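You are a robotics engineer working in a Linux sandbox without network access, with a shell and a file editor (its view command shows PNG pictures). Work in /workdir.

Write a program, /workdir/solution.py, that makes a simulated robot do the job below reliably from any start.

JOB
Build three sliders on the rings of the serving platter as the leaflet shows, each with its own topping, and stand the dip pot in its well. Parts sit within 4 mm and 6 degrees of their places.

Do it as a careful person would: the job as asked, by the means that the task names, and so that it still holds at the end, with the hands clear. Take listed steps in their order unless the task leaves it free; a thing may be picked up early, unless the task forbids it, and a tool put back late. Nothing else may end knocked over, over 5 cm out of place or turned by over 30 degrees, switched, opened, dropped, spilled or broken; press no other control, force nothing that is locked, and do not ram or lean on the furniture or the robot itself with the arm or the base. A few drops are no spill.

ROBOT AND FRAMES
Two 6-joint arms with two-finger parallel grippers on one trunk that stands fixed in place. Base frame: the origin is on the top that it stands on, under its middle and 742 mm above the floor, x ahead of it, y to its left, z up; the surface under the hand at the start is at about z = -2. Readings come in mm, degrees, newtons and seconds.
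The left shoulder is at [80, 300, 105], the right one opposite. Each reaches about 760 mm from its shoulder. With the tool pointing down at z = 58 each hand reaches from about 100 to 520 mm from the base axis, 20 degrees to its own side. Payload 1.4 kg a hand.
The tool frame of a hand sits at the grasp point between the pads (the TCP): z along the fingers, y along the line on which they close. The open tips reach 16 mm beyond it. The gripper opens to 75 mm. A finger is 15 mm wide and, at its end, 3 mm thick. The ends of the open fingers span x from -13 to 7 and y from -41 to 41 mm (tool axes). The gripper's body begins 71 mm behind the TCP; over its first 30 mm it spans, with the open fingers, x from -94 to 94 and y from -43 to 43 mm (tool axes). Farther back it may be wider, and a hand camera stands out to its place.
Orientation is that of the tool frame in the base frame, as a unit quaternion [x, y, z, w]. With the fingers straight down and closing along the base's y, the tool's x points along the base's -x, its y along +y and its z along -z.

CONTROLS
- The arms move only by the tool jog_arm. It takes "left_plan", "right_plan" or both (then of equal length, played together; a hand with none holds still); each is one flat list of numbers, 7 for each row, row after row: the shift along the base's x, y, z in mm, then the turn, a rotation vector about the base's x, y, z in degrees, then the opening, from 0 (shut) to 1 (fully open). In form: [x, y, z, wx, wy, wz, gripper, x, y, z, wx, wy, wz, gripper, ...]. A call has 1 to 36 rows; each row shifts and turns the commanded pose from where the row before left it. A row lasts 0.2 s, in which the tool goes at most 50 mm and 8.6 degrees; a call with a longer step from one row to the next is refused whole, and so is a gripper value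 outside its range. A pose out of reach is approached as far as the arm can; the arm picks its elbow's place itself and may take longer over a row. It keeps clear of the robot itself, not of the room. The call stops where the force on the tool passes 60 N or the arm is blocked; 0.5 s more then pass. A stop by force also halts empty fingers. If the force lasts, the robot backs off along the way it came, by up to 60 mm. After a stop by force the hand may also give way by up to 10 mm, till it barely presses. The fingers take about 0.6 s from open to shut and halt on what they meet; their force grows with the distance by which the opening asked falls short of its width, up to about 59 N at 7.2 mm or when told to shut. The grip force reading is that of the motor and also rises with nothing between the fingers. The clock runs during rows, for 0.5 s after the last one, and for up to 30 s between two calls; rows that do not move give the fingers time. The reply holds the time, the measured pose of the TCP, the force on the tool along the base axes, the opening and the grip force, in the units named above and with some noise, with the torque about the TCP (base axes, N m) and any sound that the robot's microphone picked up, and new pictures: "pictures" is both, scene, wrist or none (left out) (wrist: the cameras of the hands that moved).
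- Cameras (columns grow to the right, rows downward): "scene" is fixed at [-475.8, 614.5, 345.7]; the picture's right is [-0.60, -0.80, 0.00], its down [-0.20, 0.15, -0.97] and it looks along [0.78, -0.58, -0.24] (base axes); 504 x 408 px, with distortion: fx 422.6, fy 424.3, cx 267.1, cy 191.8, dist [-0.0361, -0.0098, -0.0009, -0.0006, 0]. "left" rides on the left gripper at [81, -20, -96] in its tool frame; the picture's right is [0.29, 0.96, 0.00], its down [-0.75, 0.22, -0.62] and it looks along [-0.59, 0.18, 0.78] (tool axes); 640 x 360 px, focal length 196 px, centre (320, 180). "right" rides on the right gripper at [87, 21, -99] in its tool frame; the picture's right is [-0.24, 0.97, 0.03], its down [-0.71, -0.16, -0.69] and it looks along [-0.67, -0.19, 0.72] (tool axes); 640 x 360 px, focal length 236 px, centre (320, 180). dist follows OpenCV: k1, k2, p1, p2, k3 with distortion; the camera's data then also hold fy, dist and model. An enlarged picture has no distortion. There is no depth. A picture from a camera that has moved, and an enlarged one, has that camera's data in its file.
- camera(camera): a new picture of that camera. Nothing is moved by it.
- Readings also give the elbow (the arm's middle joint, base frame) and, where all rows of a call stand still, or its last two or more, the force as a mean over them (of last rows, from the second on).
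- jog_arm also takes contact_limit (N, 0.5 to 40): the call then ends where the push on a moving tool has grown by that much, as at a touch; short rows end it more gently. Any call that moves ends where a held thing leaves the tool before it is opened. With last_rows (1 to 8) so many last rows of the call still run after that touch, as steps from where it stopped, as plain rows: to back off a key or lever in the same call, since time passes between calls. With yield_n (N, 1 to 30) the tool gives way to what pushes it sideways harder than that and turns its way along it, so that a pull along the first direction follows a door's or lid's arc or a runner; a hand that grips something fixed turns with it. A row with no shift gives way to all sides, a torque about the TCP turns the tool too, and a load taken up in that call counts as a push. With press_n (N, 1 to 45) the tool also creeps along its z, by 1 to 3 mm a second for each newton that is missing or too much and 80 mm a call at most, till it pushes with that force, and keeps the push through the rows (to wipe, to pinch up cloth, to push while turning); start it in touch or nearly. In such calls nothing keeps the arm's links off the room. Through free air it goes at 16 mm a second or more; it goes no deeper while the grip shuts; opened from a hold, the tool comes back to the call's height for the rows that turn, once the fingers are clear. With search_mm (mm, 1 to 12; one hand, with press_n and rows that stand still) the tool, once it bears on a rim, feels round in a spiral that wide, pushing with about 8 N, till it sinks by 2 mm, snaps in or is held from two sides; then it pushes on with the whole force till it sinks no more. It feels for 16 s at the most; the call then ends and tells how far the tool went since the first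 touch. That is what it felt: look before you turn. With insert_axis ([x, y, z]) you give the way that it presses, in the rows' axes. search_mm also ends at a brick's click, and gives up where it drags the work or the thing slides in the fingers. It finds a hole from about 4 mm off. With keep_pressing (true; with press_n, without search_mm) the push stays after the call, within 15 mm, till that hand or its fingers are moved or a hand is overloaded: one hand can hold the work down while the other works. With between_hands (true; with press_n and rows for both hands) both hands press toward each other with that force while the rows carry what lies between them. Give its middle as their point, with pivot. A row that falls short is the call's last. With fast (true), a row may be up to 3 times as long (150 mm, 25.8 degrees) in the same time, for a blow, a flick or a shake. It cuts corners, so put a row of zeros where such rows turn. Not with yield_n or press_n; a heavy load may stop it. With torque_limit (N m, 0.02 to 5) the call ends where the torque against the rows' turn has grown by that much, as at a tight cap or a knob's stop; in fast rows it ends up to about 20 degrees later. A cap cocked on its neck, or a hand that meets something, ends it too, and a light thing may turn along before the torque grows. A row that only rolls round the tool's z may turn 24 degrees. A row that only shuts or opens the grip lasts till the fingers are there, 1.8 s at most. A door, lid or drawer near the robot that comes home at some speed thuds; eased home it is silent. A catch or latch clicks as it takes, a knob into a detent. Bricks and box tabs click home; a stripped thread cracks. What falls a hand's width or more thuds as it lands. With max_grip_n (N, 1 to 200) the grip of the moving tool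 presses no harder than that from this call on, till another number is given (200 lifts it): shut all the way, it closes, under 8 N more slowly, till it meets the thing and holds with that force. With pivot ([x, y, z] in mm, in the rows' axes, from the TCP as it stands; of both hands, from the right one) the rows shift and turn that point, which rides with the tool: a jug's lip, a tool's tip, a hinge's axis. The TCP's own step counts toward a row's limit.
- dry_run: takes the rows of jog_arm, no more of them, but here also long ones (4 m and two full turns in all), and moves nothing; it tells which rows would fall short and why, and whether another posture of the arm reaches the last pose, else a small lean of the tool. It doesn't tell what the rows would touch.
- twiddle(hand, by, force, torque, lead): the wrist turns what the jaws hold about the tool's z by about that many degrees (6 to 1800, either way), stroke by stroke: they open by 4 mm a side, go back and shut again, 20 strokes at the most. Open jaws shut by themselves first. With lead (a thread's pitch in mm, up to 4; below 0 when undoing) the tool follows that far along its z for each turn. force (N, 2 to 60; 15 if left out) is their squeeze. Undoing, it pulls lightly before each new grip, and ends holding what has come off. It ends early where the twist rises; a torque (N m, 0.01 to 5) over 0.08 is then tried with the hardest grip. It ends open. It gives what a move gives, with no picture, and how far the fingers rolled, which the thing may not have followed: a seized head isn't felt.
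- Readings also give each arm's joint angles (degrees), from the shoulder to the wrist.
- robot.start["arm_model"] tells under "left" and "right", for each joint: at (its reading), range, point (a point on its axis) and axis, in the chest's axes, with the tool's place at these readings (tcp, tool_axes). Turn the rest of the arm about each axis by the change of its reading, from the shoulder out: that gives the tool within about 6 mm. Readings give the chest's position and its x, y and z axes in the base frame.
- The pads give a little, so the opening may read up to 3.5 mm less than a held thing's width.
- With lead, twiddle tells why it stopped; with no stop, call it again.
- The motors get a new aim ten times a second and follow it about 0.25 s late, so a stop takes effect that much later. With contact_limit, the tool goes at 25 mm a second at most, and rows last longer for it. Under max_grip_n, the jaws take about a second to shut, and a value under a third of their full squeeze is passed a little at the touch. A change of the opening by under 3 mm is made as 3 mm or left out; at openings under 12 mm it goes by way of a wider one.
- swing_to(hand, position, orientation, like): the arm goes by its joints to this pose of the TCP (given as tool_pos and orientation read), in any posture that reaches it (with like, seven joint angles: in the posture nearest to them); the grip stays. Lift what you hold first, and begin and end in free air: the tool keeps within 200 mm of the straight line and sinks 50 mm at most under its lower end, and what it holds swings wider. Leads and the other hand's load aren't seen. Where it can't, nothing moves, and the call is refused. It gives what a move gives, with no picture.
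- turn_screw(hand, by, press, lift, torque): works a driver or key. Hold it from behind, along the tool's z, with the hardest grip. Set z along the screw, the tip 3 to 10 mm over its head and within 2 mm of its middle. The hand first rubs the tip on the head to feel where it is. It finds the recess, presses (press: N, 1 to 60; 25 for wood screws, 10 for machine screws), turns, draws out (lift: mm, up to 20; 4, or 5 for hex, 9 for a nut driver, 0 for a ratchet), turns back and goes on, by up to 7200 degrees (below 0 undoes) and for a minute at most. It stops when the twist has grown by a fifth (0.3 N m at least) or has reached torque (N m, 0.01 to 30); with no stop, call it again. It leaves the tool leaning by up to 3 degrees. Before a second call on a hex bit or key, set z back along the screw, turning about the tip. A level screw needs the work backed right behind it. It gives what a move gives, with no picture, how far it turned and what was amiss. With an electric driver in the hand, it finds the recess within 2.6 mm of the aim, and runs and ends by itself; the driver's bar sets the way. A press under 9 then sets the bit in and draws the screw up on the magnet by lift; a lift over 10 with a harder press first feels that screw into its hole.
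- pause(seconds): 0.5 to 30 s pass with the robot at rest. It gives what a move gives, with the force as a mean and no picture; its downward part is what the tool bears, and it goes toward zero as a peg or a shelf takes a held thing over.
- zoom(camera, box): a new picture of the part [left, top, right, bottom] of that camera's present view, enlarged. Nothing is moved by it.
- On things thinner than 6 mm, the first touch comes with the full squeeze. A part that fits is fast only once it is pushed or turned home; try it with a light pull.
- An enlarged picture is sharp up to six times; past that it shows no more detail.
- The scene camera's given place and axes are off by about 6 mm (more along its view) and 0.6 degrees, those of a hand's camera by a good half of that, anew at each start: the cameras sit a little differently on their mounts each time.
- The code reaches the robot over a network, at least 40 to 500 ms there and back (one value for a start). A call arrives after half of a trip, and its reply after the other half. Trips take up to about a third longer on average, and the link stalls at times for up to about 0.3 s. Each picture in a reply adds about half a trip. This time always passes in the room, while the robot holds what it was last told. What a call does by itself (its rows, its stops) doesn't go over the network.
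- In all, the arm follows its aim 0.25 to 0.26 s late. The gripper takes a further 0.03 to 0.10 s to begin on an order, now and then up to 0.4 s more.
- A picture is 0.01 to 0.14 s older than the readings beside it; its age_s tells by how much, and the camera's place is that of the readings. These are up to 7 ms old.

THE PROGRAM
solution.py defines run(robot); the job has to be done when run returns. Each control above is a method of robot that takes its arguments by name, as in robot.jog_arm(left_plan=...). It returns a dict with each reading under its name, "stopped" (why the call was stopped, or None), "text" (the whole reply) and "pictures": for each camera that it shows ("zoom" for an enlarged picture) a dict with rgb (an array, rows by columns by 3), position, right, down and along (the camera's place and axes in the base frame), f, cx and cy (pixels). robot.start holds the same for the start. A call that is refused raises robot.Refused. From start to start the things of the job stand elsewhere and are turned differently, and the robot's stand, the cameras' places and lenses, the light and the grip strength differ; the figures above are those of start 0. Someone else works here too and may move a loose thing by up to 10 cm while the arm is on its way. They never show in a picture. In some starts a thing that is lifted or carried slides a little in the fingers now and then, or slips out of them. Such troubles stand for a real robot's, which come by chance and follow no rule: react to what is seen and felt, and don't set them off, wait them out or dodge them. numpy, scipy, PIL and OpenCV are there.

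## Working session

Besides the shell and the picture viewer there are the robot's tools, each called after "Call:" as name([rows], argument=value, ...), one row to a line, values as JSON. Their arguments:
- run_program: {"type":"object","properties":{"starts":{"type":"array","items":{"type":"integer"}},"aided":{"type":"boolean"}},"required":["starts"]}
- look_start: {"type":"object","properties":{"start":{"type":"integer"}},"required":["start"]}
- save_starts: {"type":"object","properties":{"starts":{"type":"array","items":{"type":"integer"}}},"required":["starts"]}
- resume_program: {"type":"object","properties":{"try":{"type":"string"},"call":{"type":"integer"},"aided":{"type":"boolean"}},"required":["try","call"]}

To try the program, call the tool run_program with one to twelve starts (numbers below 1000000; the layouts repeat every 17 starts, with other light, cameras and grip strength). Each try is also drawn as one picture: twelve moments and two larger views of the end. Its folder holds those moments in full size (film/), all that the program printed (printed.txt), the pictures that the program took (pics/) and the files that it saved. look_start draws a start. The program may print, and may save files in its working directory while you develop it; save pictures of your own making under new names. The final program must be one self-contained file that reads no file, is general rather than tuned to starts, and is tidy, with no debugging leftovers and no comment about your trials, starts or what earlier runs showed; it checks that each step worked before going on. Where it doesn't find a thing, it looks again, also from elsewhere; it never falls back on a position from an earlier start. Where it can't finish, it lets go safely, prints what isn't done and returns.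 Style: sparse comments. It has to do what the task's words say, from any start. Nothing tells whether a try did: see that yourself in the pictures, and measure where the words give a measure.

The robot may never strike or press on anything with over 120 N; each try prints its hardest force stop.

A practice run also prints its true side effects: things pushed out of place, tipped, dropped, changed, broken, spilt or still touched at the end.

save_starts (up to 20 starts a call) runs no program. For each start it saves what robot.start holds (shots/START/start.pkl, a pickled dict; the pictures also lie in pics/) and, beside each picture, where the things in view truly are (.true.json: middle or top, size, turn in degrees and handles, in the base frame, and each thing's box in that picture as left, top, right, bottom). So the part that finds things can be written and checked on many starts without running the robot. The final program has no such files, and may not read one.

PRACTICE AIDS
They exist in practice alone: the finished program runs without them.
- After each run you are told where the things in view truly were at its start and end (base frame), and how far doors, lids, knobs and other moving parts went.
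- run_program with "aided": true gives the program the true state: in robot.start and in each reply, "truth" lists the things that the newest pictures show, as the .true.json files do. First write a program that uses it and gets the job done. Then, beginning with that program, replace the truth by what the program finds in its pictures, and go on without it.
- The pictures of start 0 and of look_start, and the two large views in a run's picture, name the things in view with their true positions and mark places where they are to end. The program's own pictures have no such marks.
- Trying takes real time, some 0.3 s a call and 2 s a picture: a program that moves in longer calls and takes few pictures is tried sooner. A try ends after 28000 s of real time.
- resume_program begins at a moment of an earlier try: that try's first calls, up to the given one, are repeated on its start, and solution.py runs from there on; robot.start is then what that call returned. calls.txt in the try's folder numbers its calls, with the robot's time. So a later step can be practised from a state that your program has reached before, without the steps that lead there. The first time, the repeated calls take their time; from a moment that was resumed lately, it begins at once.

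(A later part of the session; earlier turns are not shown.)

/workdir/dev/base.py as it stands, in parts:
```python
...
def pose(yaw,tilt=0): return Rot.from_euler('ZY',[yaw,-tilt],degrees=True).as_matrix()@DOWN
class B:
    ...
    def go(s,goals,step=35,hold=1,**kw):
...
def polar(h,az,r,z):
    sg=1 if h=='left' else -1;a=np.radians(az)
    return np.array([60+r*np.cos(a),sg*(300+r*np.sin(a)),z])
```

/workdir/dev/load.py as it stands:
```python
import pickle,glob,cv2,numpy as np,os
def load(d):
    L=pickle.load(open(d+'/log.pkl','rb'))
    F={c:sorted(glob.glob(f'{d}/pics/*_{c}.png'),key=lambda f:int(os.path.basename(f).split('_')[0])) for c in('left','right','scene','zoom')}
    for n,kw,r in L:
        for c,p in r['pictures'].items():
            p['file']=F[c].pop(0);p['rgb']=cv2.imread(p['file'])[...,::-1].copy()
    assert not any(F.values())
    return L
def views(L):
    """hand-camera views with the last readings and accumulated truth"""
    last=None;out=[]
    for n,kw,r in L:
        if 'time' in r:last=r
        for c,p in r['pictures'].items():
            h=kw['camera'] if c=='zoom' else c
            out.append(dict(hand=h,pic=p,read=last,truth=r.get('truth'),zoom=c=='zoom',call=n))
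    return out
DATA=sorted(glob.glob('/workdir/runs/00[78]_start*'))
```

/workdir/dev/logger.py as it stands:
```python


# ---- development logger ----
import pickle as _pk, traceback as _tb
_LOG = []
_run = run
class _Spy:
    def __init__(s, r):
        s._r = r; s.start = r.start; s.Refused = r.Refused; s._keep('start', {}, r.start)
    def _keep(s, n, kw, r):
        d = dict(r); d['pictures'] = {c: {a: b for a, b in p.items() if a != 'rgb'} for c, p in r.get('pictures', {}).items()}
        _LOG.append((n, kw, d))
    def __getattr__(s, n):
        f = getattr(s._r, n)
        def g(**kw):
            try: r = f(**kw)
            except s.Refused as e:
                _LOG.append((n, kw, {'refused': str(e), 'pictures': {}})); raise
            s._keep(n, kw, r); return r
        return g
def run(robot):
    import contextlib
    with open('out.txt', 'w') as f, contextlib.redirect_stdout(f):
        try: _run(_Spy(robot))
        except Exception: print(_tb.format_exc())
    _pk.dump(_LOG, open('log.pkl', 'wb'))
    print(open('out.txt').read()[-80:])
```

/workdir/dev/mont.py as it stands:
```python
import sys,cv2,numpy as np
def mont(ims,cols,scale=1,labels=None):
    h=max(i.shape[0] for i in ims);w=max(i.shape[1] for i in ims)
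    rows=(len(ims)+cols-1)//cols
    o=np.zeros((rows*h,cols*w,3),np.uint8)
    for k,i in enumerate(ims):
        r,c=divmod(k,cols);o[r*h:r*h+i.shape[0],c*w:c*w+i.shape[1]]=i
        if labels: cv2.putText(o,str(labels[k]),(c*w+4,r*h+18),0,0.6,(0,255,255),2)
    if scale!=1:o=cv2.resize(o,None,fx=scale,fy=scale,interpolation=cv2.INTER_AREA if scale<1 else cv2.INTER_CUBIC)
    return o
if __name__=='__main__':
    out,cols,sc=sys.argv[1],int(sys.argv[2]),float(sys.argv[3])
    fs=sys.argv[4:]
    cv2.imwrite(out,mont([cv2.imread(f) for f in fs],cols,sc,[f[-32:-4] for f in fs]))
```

View /workdir/dev/m1.png

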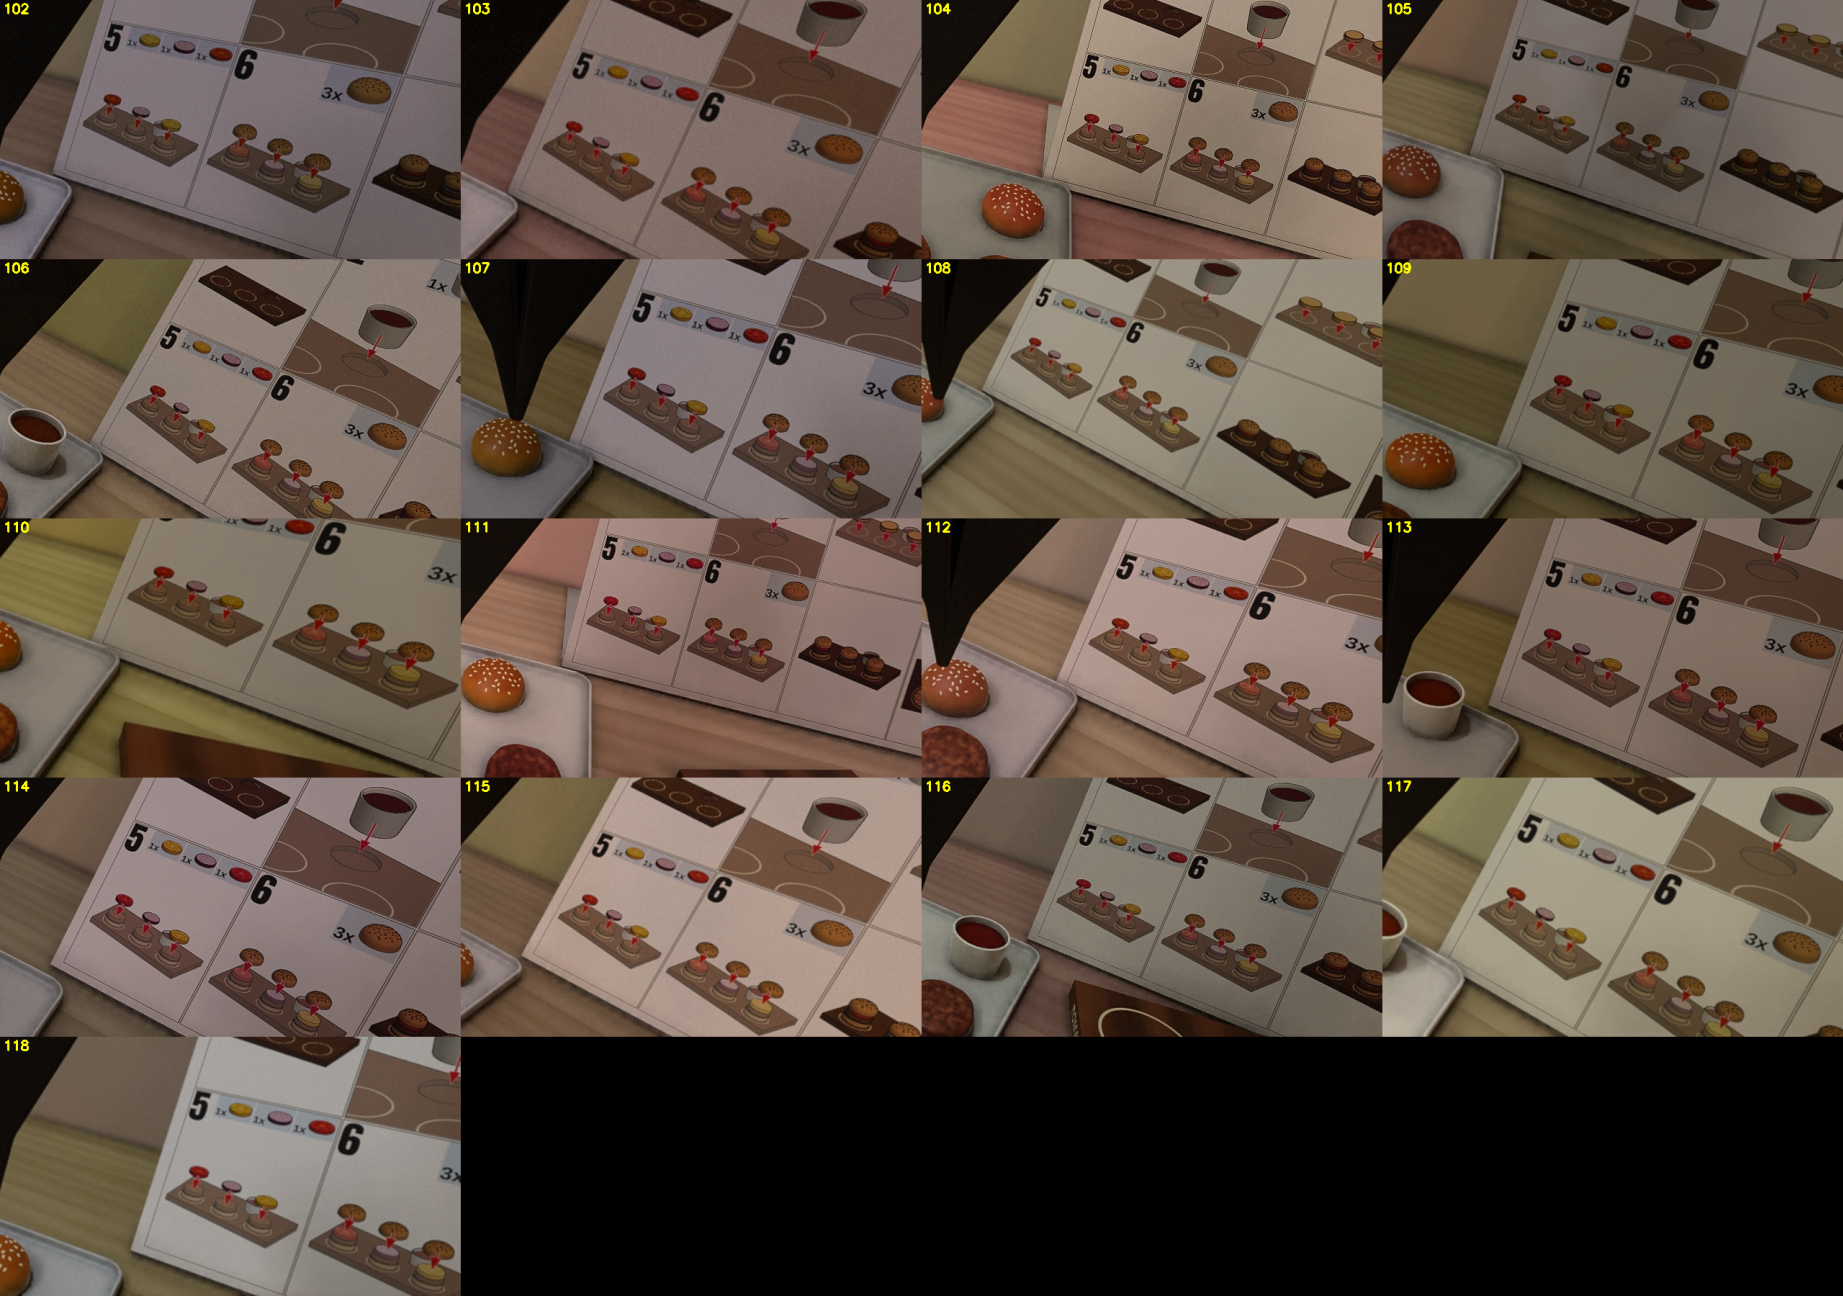

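```bash
cd /workdir && python3 - <<'E'
import sys; sys.path.insert(0,'dev')
from load import *; from mont import mont
def proj(c,p):
    d=np.array(p)-c['position'];z=d@c['along']
    return np.stack([c['cx']+c['f']*(d@c['right'])/z,c['cy']+c['f']*(d@c['down'])/z],-1),z
ims=[]
a=np.linspace(0,2*np.pi,60)
for d,idx in((DATA[0],[5,6,18,20,21,23]),(DATA[8],[5,6,16,19,25,26])):
    V=views(load(d))
    for i in idx:
        v=V[i];im=v['pic']['rgb'][...,::-1].copy()
        for t in v['truth']:
            if t['name'].split()[-1] in('bun','patty','slice','pot'):
                r=t['size'][0]/2
                u,z=proj(v['pic'],np.c_[t['centre'][0]+r*np.cos(a),t['centre'][1]+r*np.sin(a),0*a+t['foot_top_z'][0 if 'top' in t['name'] else 1]])
                if z.min()>10:cv2.polylines(im,[np.int32(u*16)],True,(0,255,0),1,cv2.LINE_AA,4)
        ims.append(im)
cv2.imwrite('dev/m1.png',mont(ims,3,1))
E
```

```text
(no output)
```

View /workdir/dev/m1.png

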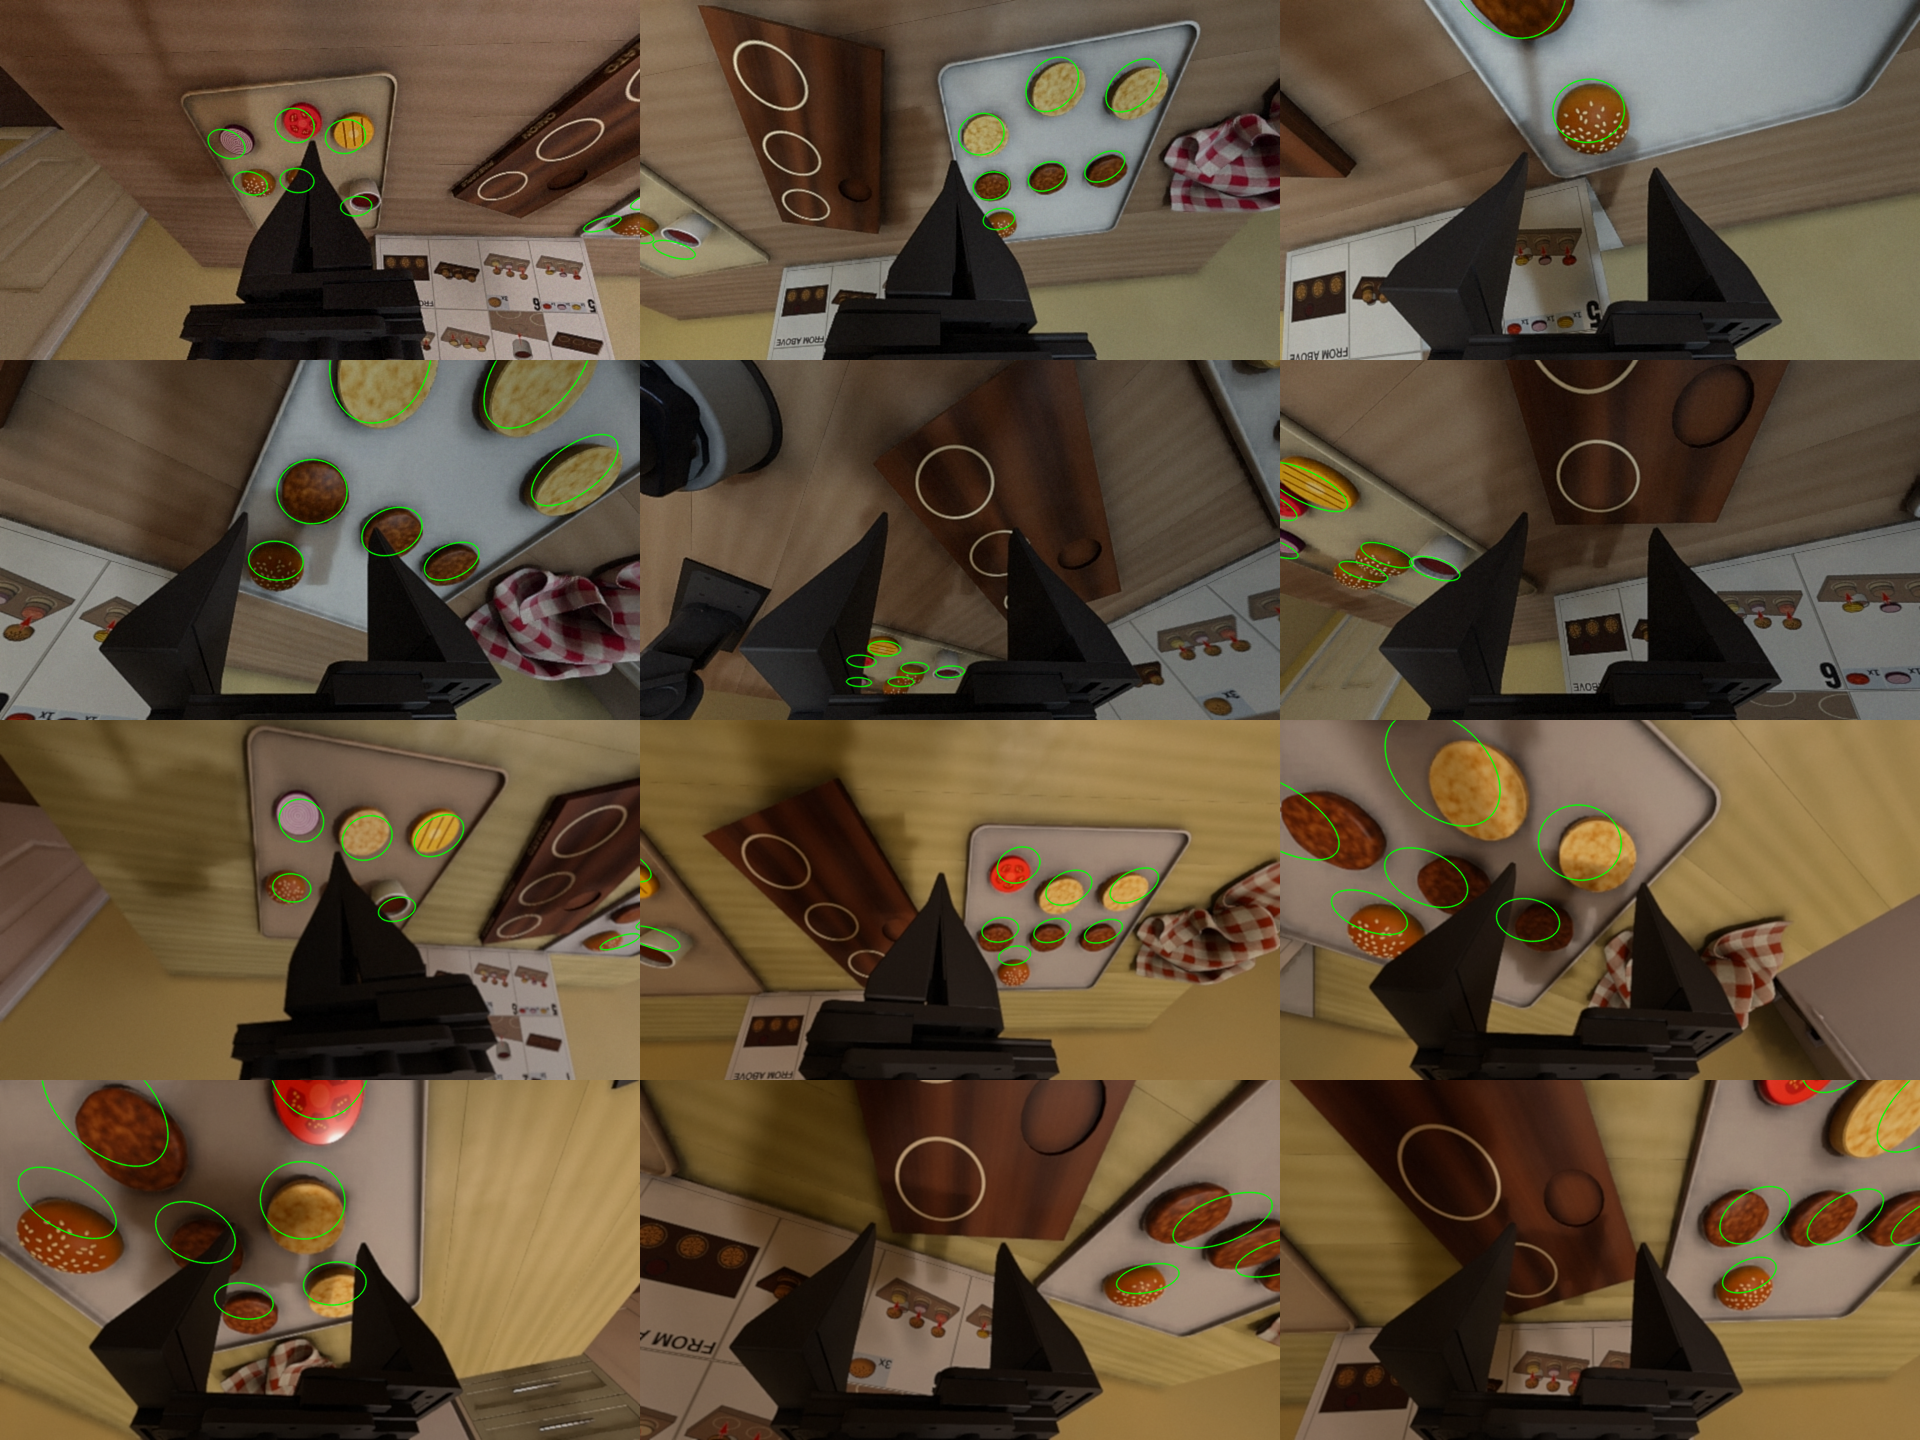

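```bash
cd /workdir && cat > dev/probe.py <<'E'
def proj(c,p):
    d=np.array(p)-c['position'];z=d@c['along']
    return np.array([c['cx']+c['f']*(d@c['right'])/z,c['cy']+c['f']*(d@c['down'])/z])
def run(robot):
    sc=robot.start['pictures']['scene'];b=B(robot)
    b.go({'right':(polar('right',30,250,160),pose(-30))})
    for p in ([190,341,11],[300,359,10],[246,-246,8],[271,-330,8],[254,-163,9],[396,-298,17],[384,-224,20],[409,385,17],[308,133,16]):
        u=proj(sc,p);robot.zoom(camera='scene',box=[int(u[0]-36),int(u[1]-29),int(u[0]+36),int(u[1]+29)])
E
cat dev/base.py dev/probe.py dev/logger.py > solution.py
```

```text
(no output)
```

Call:
run_program(starts=[22], aided=true)

```text
start 22: the program ran to its end; ended at 5 s after 10 calls; force stops 0; side effects: none; picture: runs/009_start22/film.png
truly, at the start (base frame, mm): serving platter middle [248.0, 113.0, 8.0], turned -25.0 degrees; bottom bun middle [187.0, 523.0, 11.0], turned -151.0 degrees; fried patty middle [280.0, 526.0, 10.0], turned -83.0 degrees; tomato slice middle [246.0, -246.0, 8.0], turned -152.0 degrees; sesame top bun middle [409.0, 385.0, 17.0], turned -170.0 degrees; bottom bun middle [173.0, 448.0, 11.0], turned 99.0 degrees; fried patty middle [290.0, 442.0, 10.0], turned -33.0 degrees; onion slice middle [271.0, -330.0, 8.0], turned -34.0 degrees; sesame top bun middle [356.0, -166.0, 17.0], turned -49.0 degrees; bottom bun middle [190.0, 341.0, 11.0], turned -130.0 degrees; fried patty middle [300.0, 359.0, 10.0], turned 17.0 degrees; pineapple slice middle [254.0, -163.0, 9.0], turned 16.0 degrees; sesame top bun middle [396.0, -298.0, 17.0], turned -108.0 degrees; dip pot middle [384.0, -224.0, 20.0], turned -136.0 degrees; cream tray middle [352.0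, -237.0, 5.0], turned -84.0 degrees; slider platter leaflet middle [572.0, 159.0, 132.0], turned -83.0 degrees
truly, at the end (base frame, mm): serving platter middle [248.0, 113.0, 8.0], turned -25.0 degrees; bottom bun middle [187.0, 523.0, 11.0], turned -151.0 degrees; fried patty middle [280.0, 526.0, 10.0], turned -83.0 degrees; tomato slice middle [246.0, -246.0, 8.0], turned -152.0 degrees; sesame top bun middle [409.0, 385.0, 17.0], turned -170.0 degrees; bottom bun middle [173.0, 448.0, 11.0], turned 99.0 degrees; fried patty middle [290.0, 442.0, 10.0], turned -33.0 degrees; onion slice middle [271.0, -330.0, 8.0], turned -34.0 degrees; sesame top bun middle [356.0, -166.0, 17.0], turned -49.0 degrees; bottom bun middle [190.0, 341.0, 11.0], turned -130.0 degrees; fried patty middle [300.0, 359.0, 10.0], turned 17.0 degrees; pineapple slice middle [254.0, -163.0, 9.0], turned 16.0 degrees; sesame top bun middle [396.0, -298.0, 17.0], turned -108.0 degrees; dip pot middle [384.0, -224.0, 20.0], turned -136.0 degrees; slider platter leaflet middle [572.0, 159.0, 132.0], turned -83.0 degrees; white tray middle [275.0, 441.0, 5.0], turned -83.0 degrees
 160. ] err [ 2.  -0.7 -1.2] [-0.3 -0.2 -0.5] [3.0, -1.4, 0.9] 74.9 0.1 None []
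```

```bash
cd /workdir && d=$(ls -d runs/*|tail -1); python3 dev/mont.py dev/m1.png 3 1.1 $d/pics/*zoom.png
```

```text
(no output)
```

View /workdir/dev/m1.png

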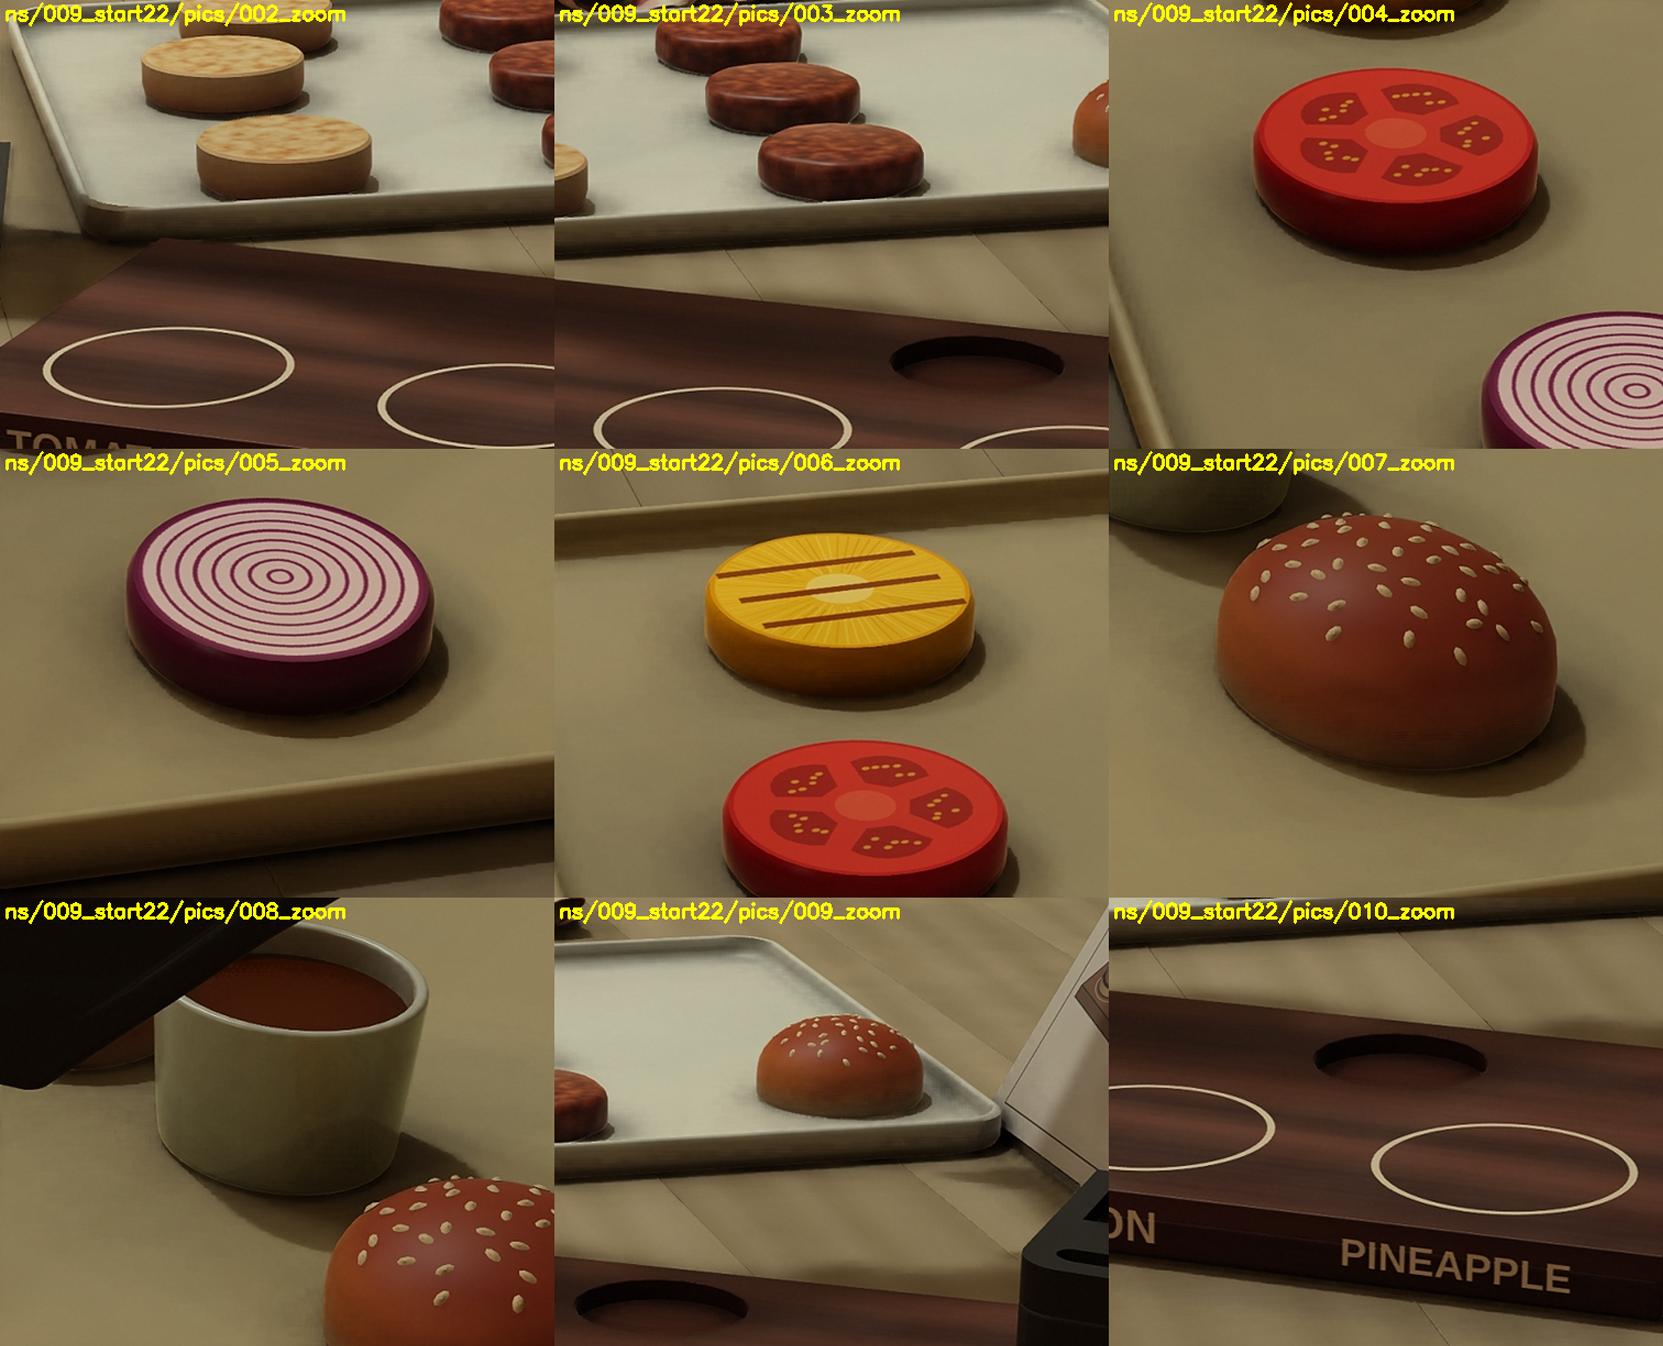

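```bash
cd /workdir
cat > dev/vis.py <<'E'
import cv2
import numpy as np
from scipy.spatial.transform import Rotation

def rot(v):
    return cv2.Rodrigues(np.asarray(v, float))[0]

class View:
    def __init__(s, pic, pos=None, R=None):
        s.img = pic['rgb'].astype(np.float32)
        s.f, s.c = pic['f'], np.array([pic['cx'], pic['cy']]) - 0.5
        s.pos = np.array(pic['position'], float) if pos is None else pos
        s.R = Rotation.from_matrix(np.column_stack([pic['right'], pic['down'], pic['along']])).as_matrix() if R is None else R
        s.free = np.ones(s.img.shape[:2], np.uint8)
    def project(s, X):
        d = (X - s.pos) @ s.R
        return s.c + s.f * d[..., :2] / np.maximum(d[..., 2:], 1.0)
    def sample(s, u, img=None):
        u = np.asarray(u, np.float32)
        return cv2.remap(s.img if img is None else img, u[..., 0], u[..., 1], cv2.INTER_LINEAR, borderMode=cv2.BORDER_REPLICATE)
    def sees(s, u):
        u = np.asarray(u, np.float32)
        return cv2.remap(s.free, u[..., 0], u[..., 1], cv2.INTER_NEAREST).reshape(u.shape[:-1]) > 0
    def ground(s, z, centre, half, res):
        t = np.arange(-half, half + res / 2, res)
        X = np.stack(np.broadcast_arrays(centre[0] + t[None], centre[1] + t[:, None], z), -1)
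        u = s.project(X)
        return s.sample(u), s.sees(u), X

def opponent(rgb):
    l = np.log(rgb + 12.0)
    return np.stack([np.log(rgb.mean(-1) + 12.0), l[..., 0] - l[..., 1], l[..., 1] - l[..., 2]], -1)

def circles(view, z, centre, half, radii, res=2.0, least=0.25):
    img, ok, X = view.ground(z, centre, half, res)
    F = cv2.GaussianBlur(opponent(img), (0, 0), 1.0) * np.float32([1, 2.5, 2.5])
    gx, gy = cv2.Sobel(F, -1, 1, 0) / 8, cv2.Sobel(F, -1, 0, 1) / 8
    a, b = (gx * gx - gy * gy).sum(-1), (2 * gx * gy).sum(-1)
    w = ok / (np.hypot(a, b) + 0.03 ** 2)
    a, b = np.float32(a * w), np.float32(b * w)
    n = int(max(radii) / res) + 4
    y, x = np.mgrid[-n:n + 1, -n:n + 1] * res
    score = []
    for r in radii:
        k = np.exp(-0.5 * ((np.hypot(x, y) - r) / 1.6) ** 2)
        k = k / k.sum() * np.exp(2j * np.arctan2(y, x))
        score.append(cv2.filter2D(a, -1, np.float32(k.real)) + cv2.filter2D(b, -1, np.float32(k.imag)))
    best, which = np.max(score, 0), np.argmax(score, 0)
    m = int(20 / res) * 2 + 1
    peak = (best >= cv2.dilate(best, np.ones((m, m)))) & (best > least) & ok
    return sorted([(best[i, j], X[i, j], radii[which[i, j]]) for i, j in zip(*np.nonzero(peak))], key=lambda c: -c[0]), img * ok[..., None]
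E
python3 - <<'E'
import sys,time; sys.path.insert(0,'dev')
from load import *; from mont import mont; from vis import *
ims=[]
for d,idx in((DATA[0],[5,6,20]),(DATA[8],[5,6,16]),(DATA[3],[3,7,8]),(DATA[11],[3,7,8])):
    V=views(load(d))
    for i in idx:
        v=View(V[i]['pic']);t=time.time()
        h=v.pos[2];a=v.R[:2,2]/np.linalg.norm(v.R[:2,2]);c=v.pos[:2]+a*h*0.8;half=1.3*h
        C,img=circles(v,10,c,half,np.arange(22,38,2.));print(time.time()-t)
        k=460/img.shape[0];im=cv2.resize(np.uint8(img[...,::-1]),(460,460))
        for s,X,r in C:
            u=((X[:2]-c+half)/2*k).astype(int);cv2.circle(im,tuple(map(int,u)),int(r/2*k),(0,255,0),1);cv2.putText(im,'%d'%(s*100),tuple(map(int,u)),0,.5,(255,255,0),1)
        ims.append(im)
cv2.imwrite('dev/m1.png',mont(ims,4,1))
E
```

```text
0.11382722854614258
0.10001707077026367
0.07793617248535156
0.09966707229614258
0.10296225547790527
0.08151578903198242
0.09909439086914062
0.1013188362121582
0.10293316841125488
0.10391092300415039
0.09955763816833496
0.10001802444458008
```

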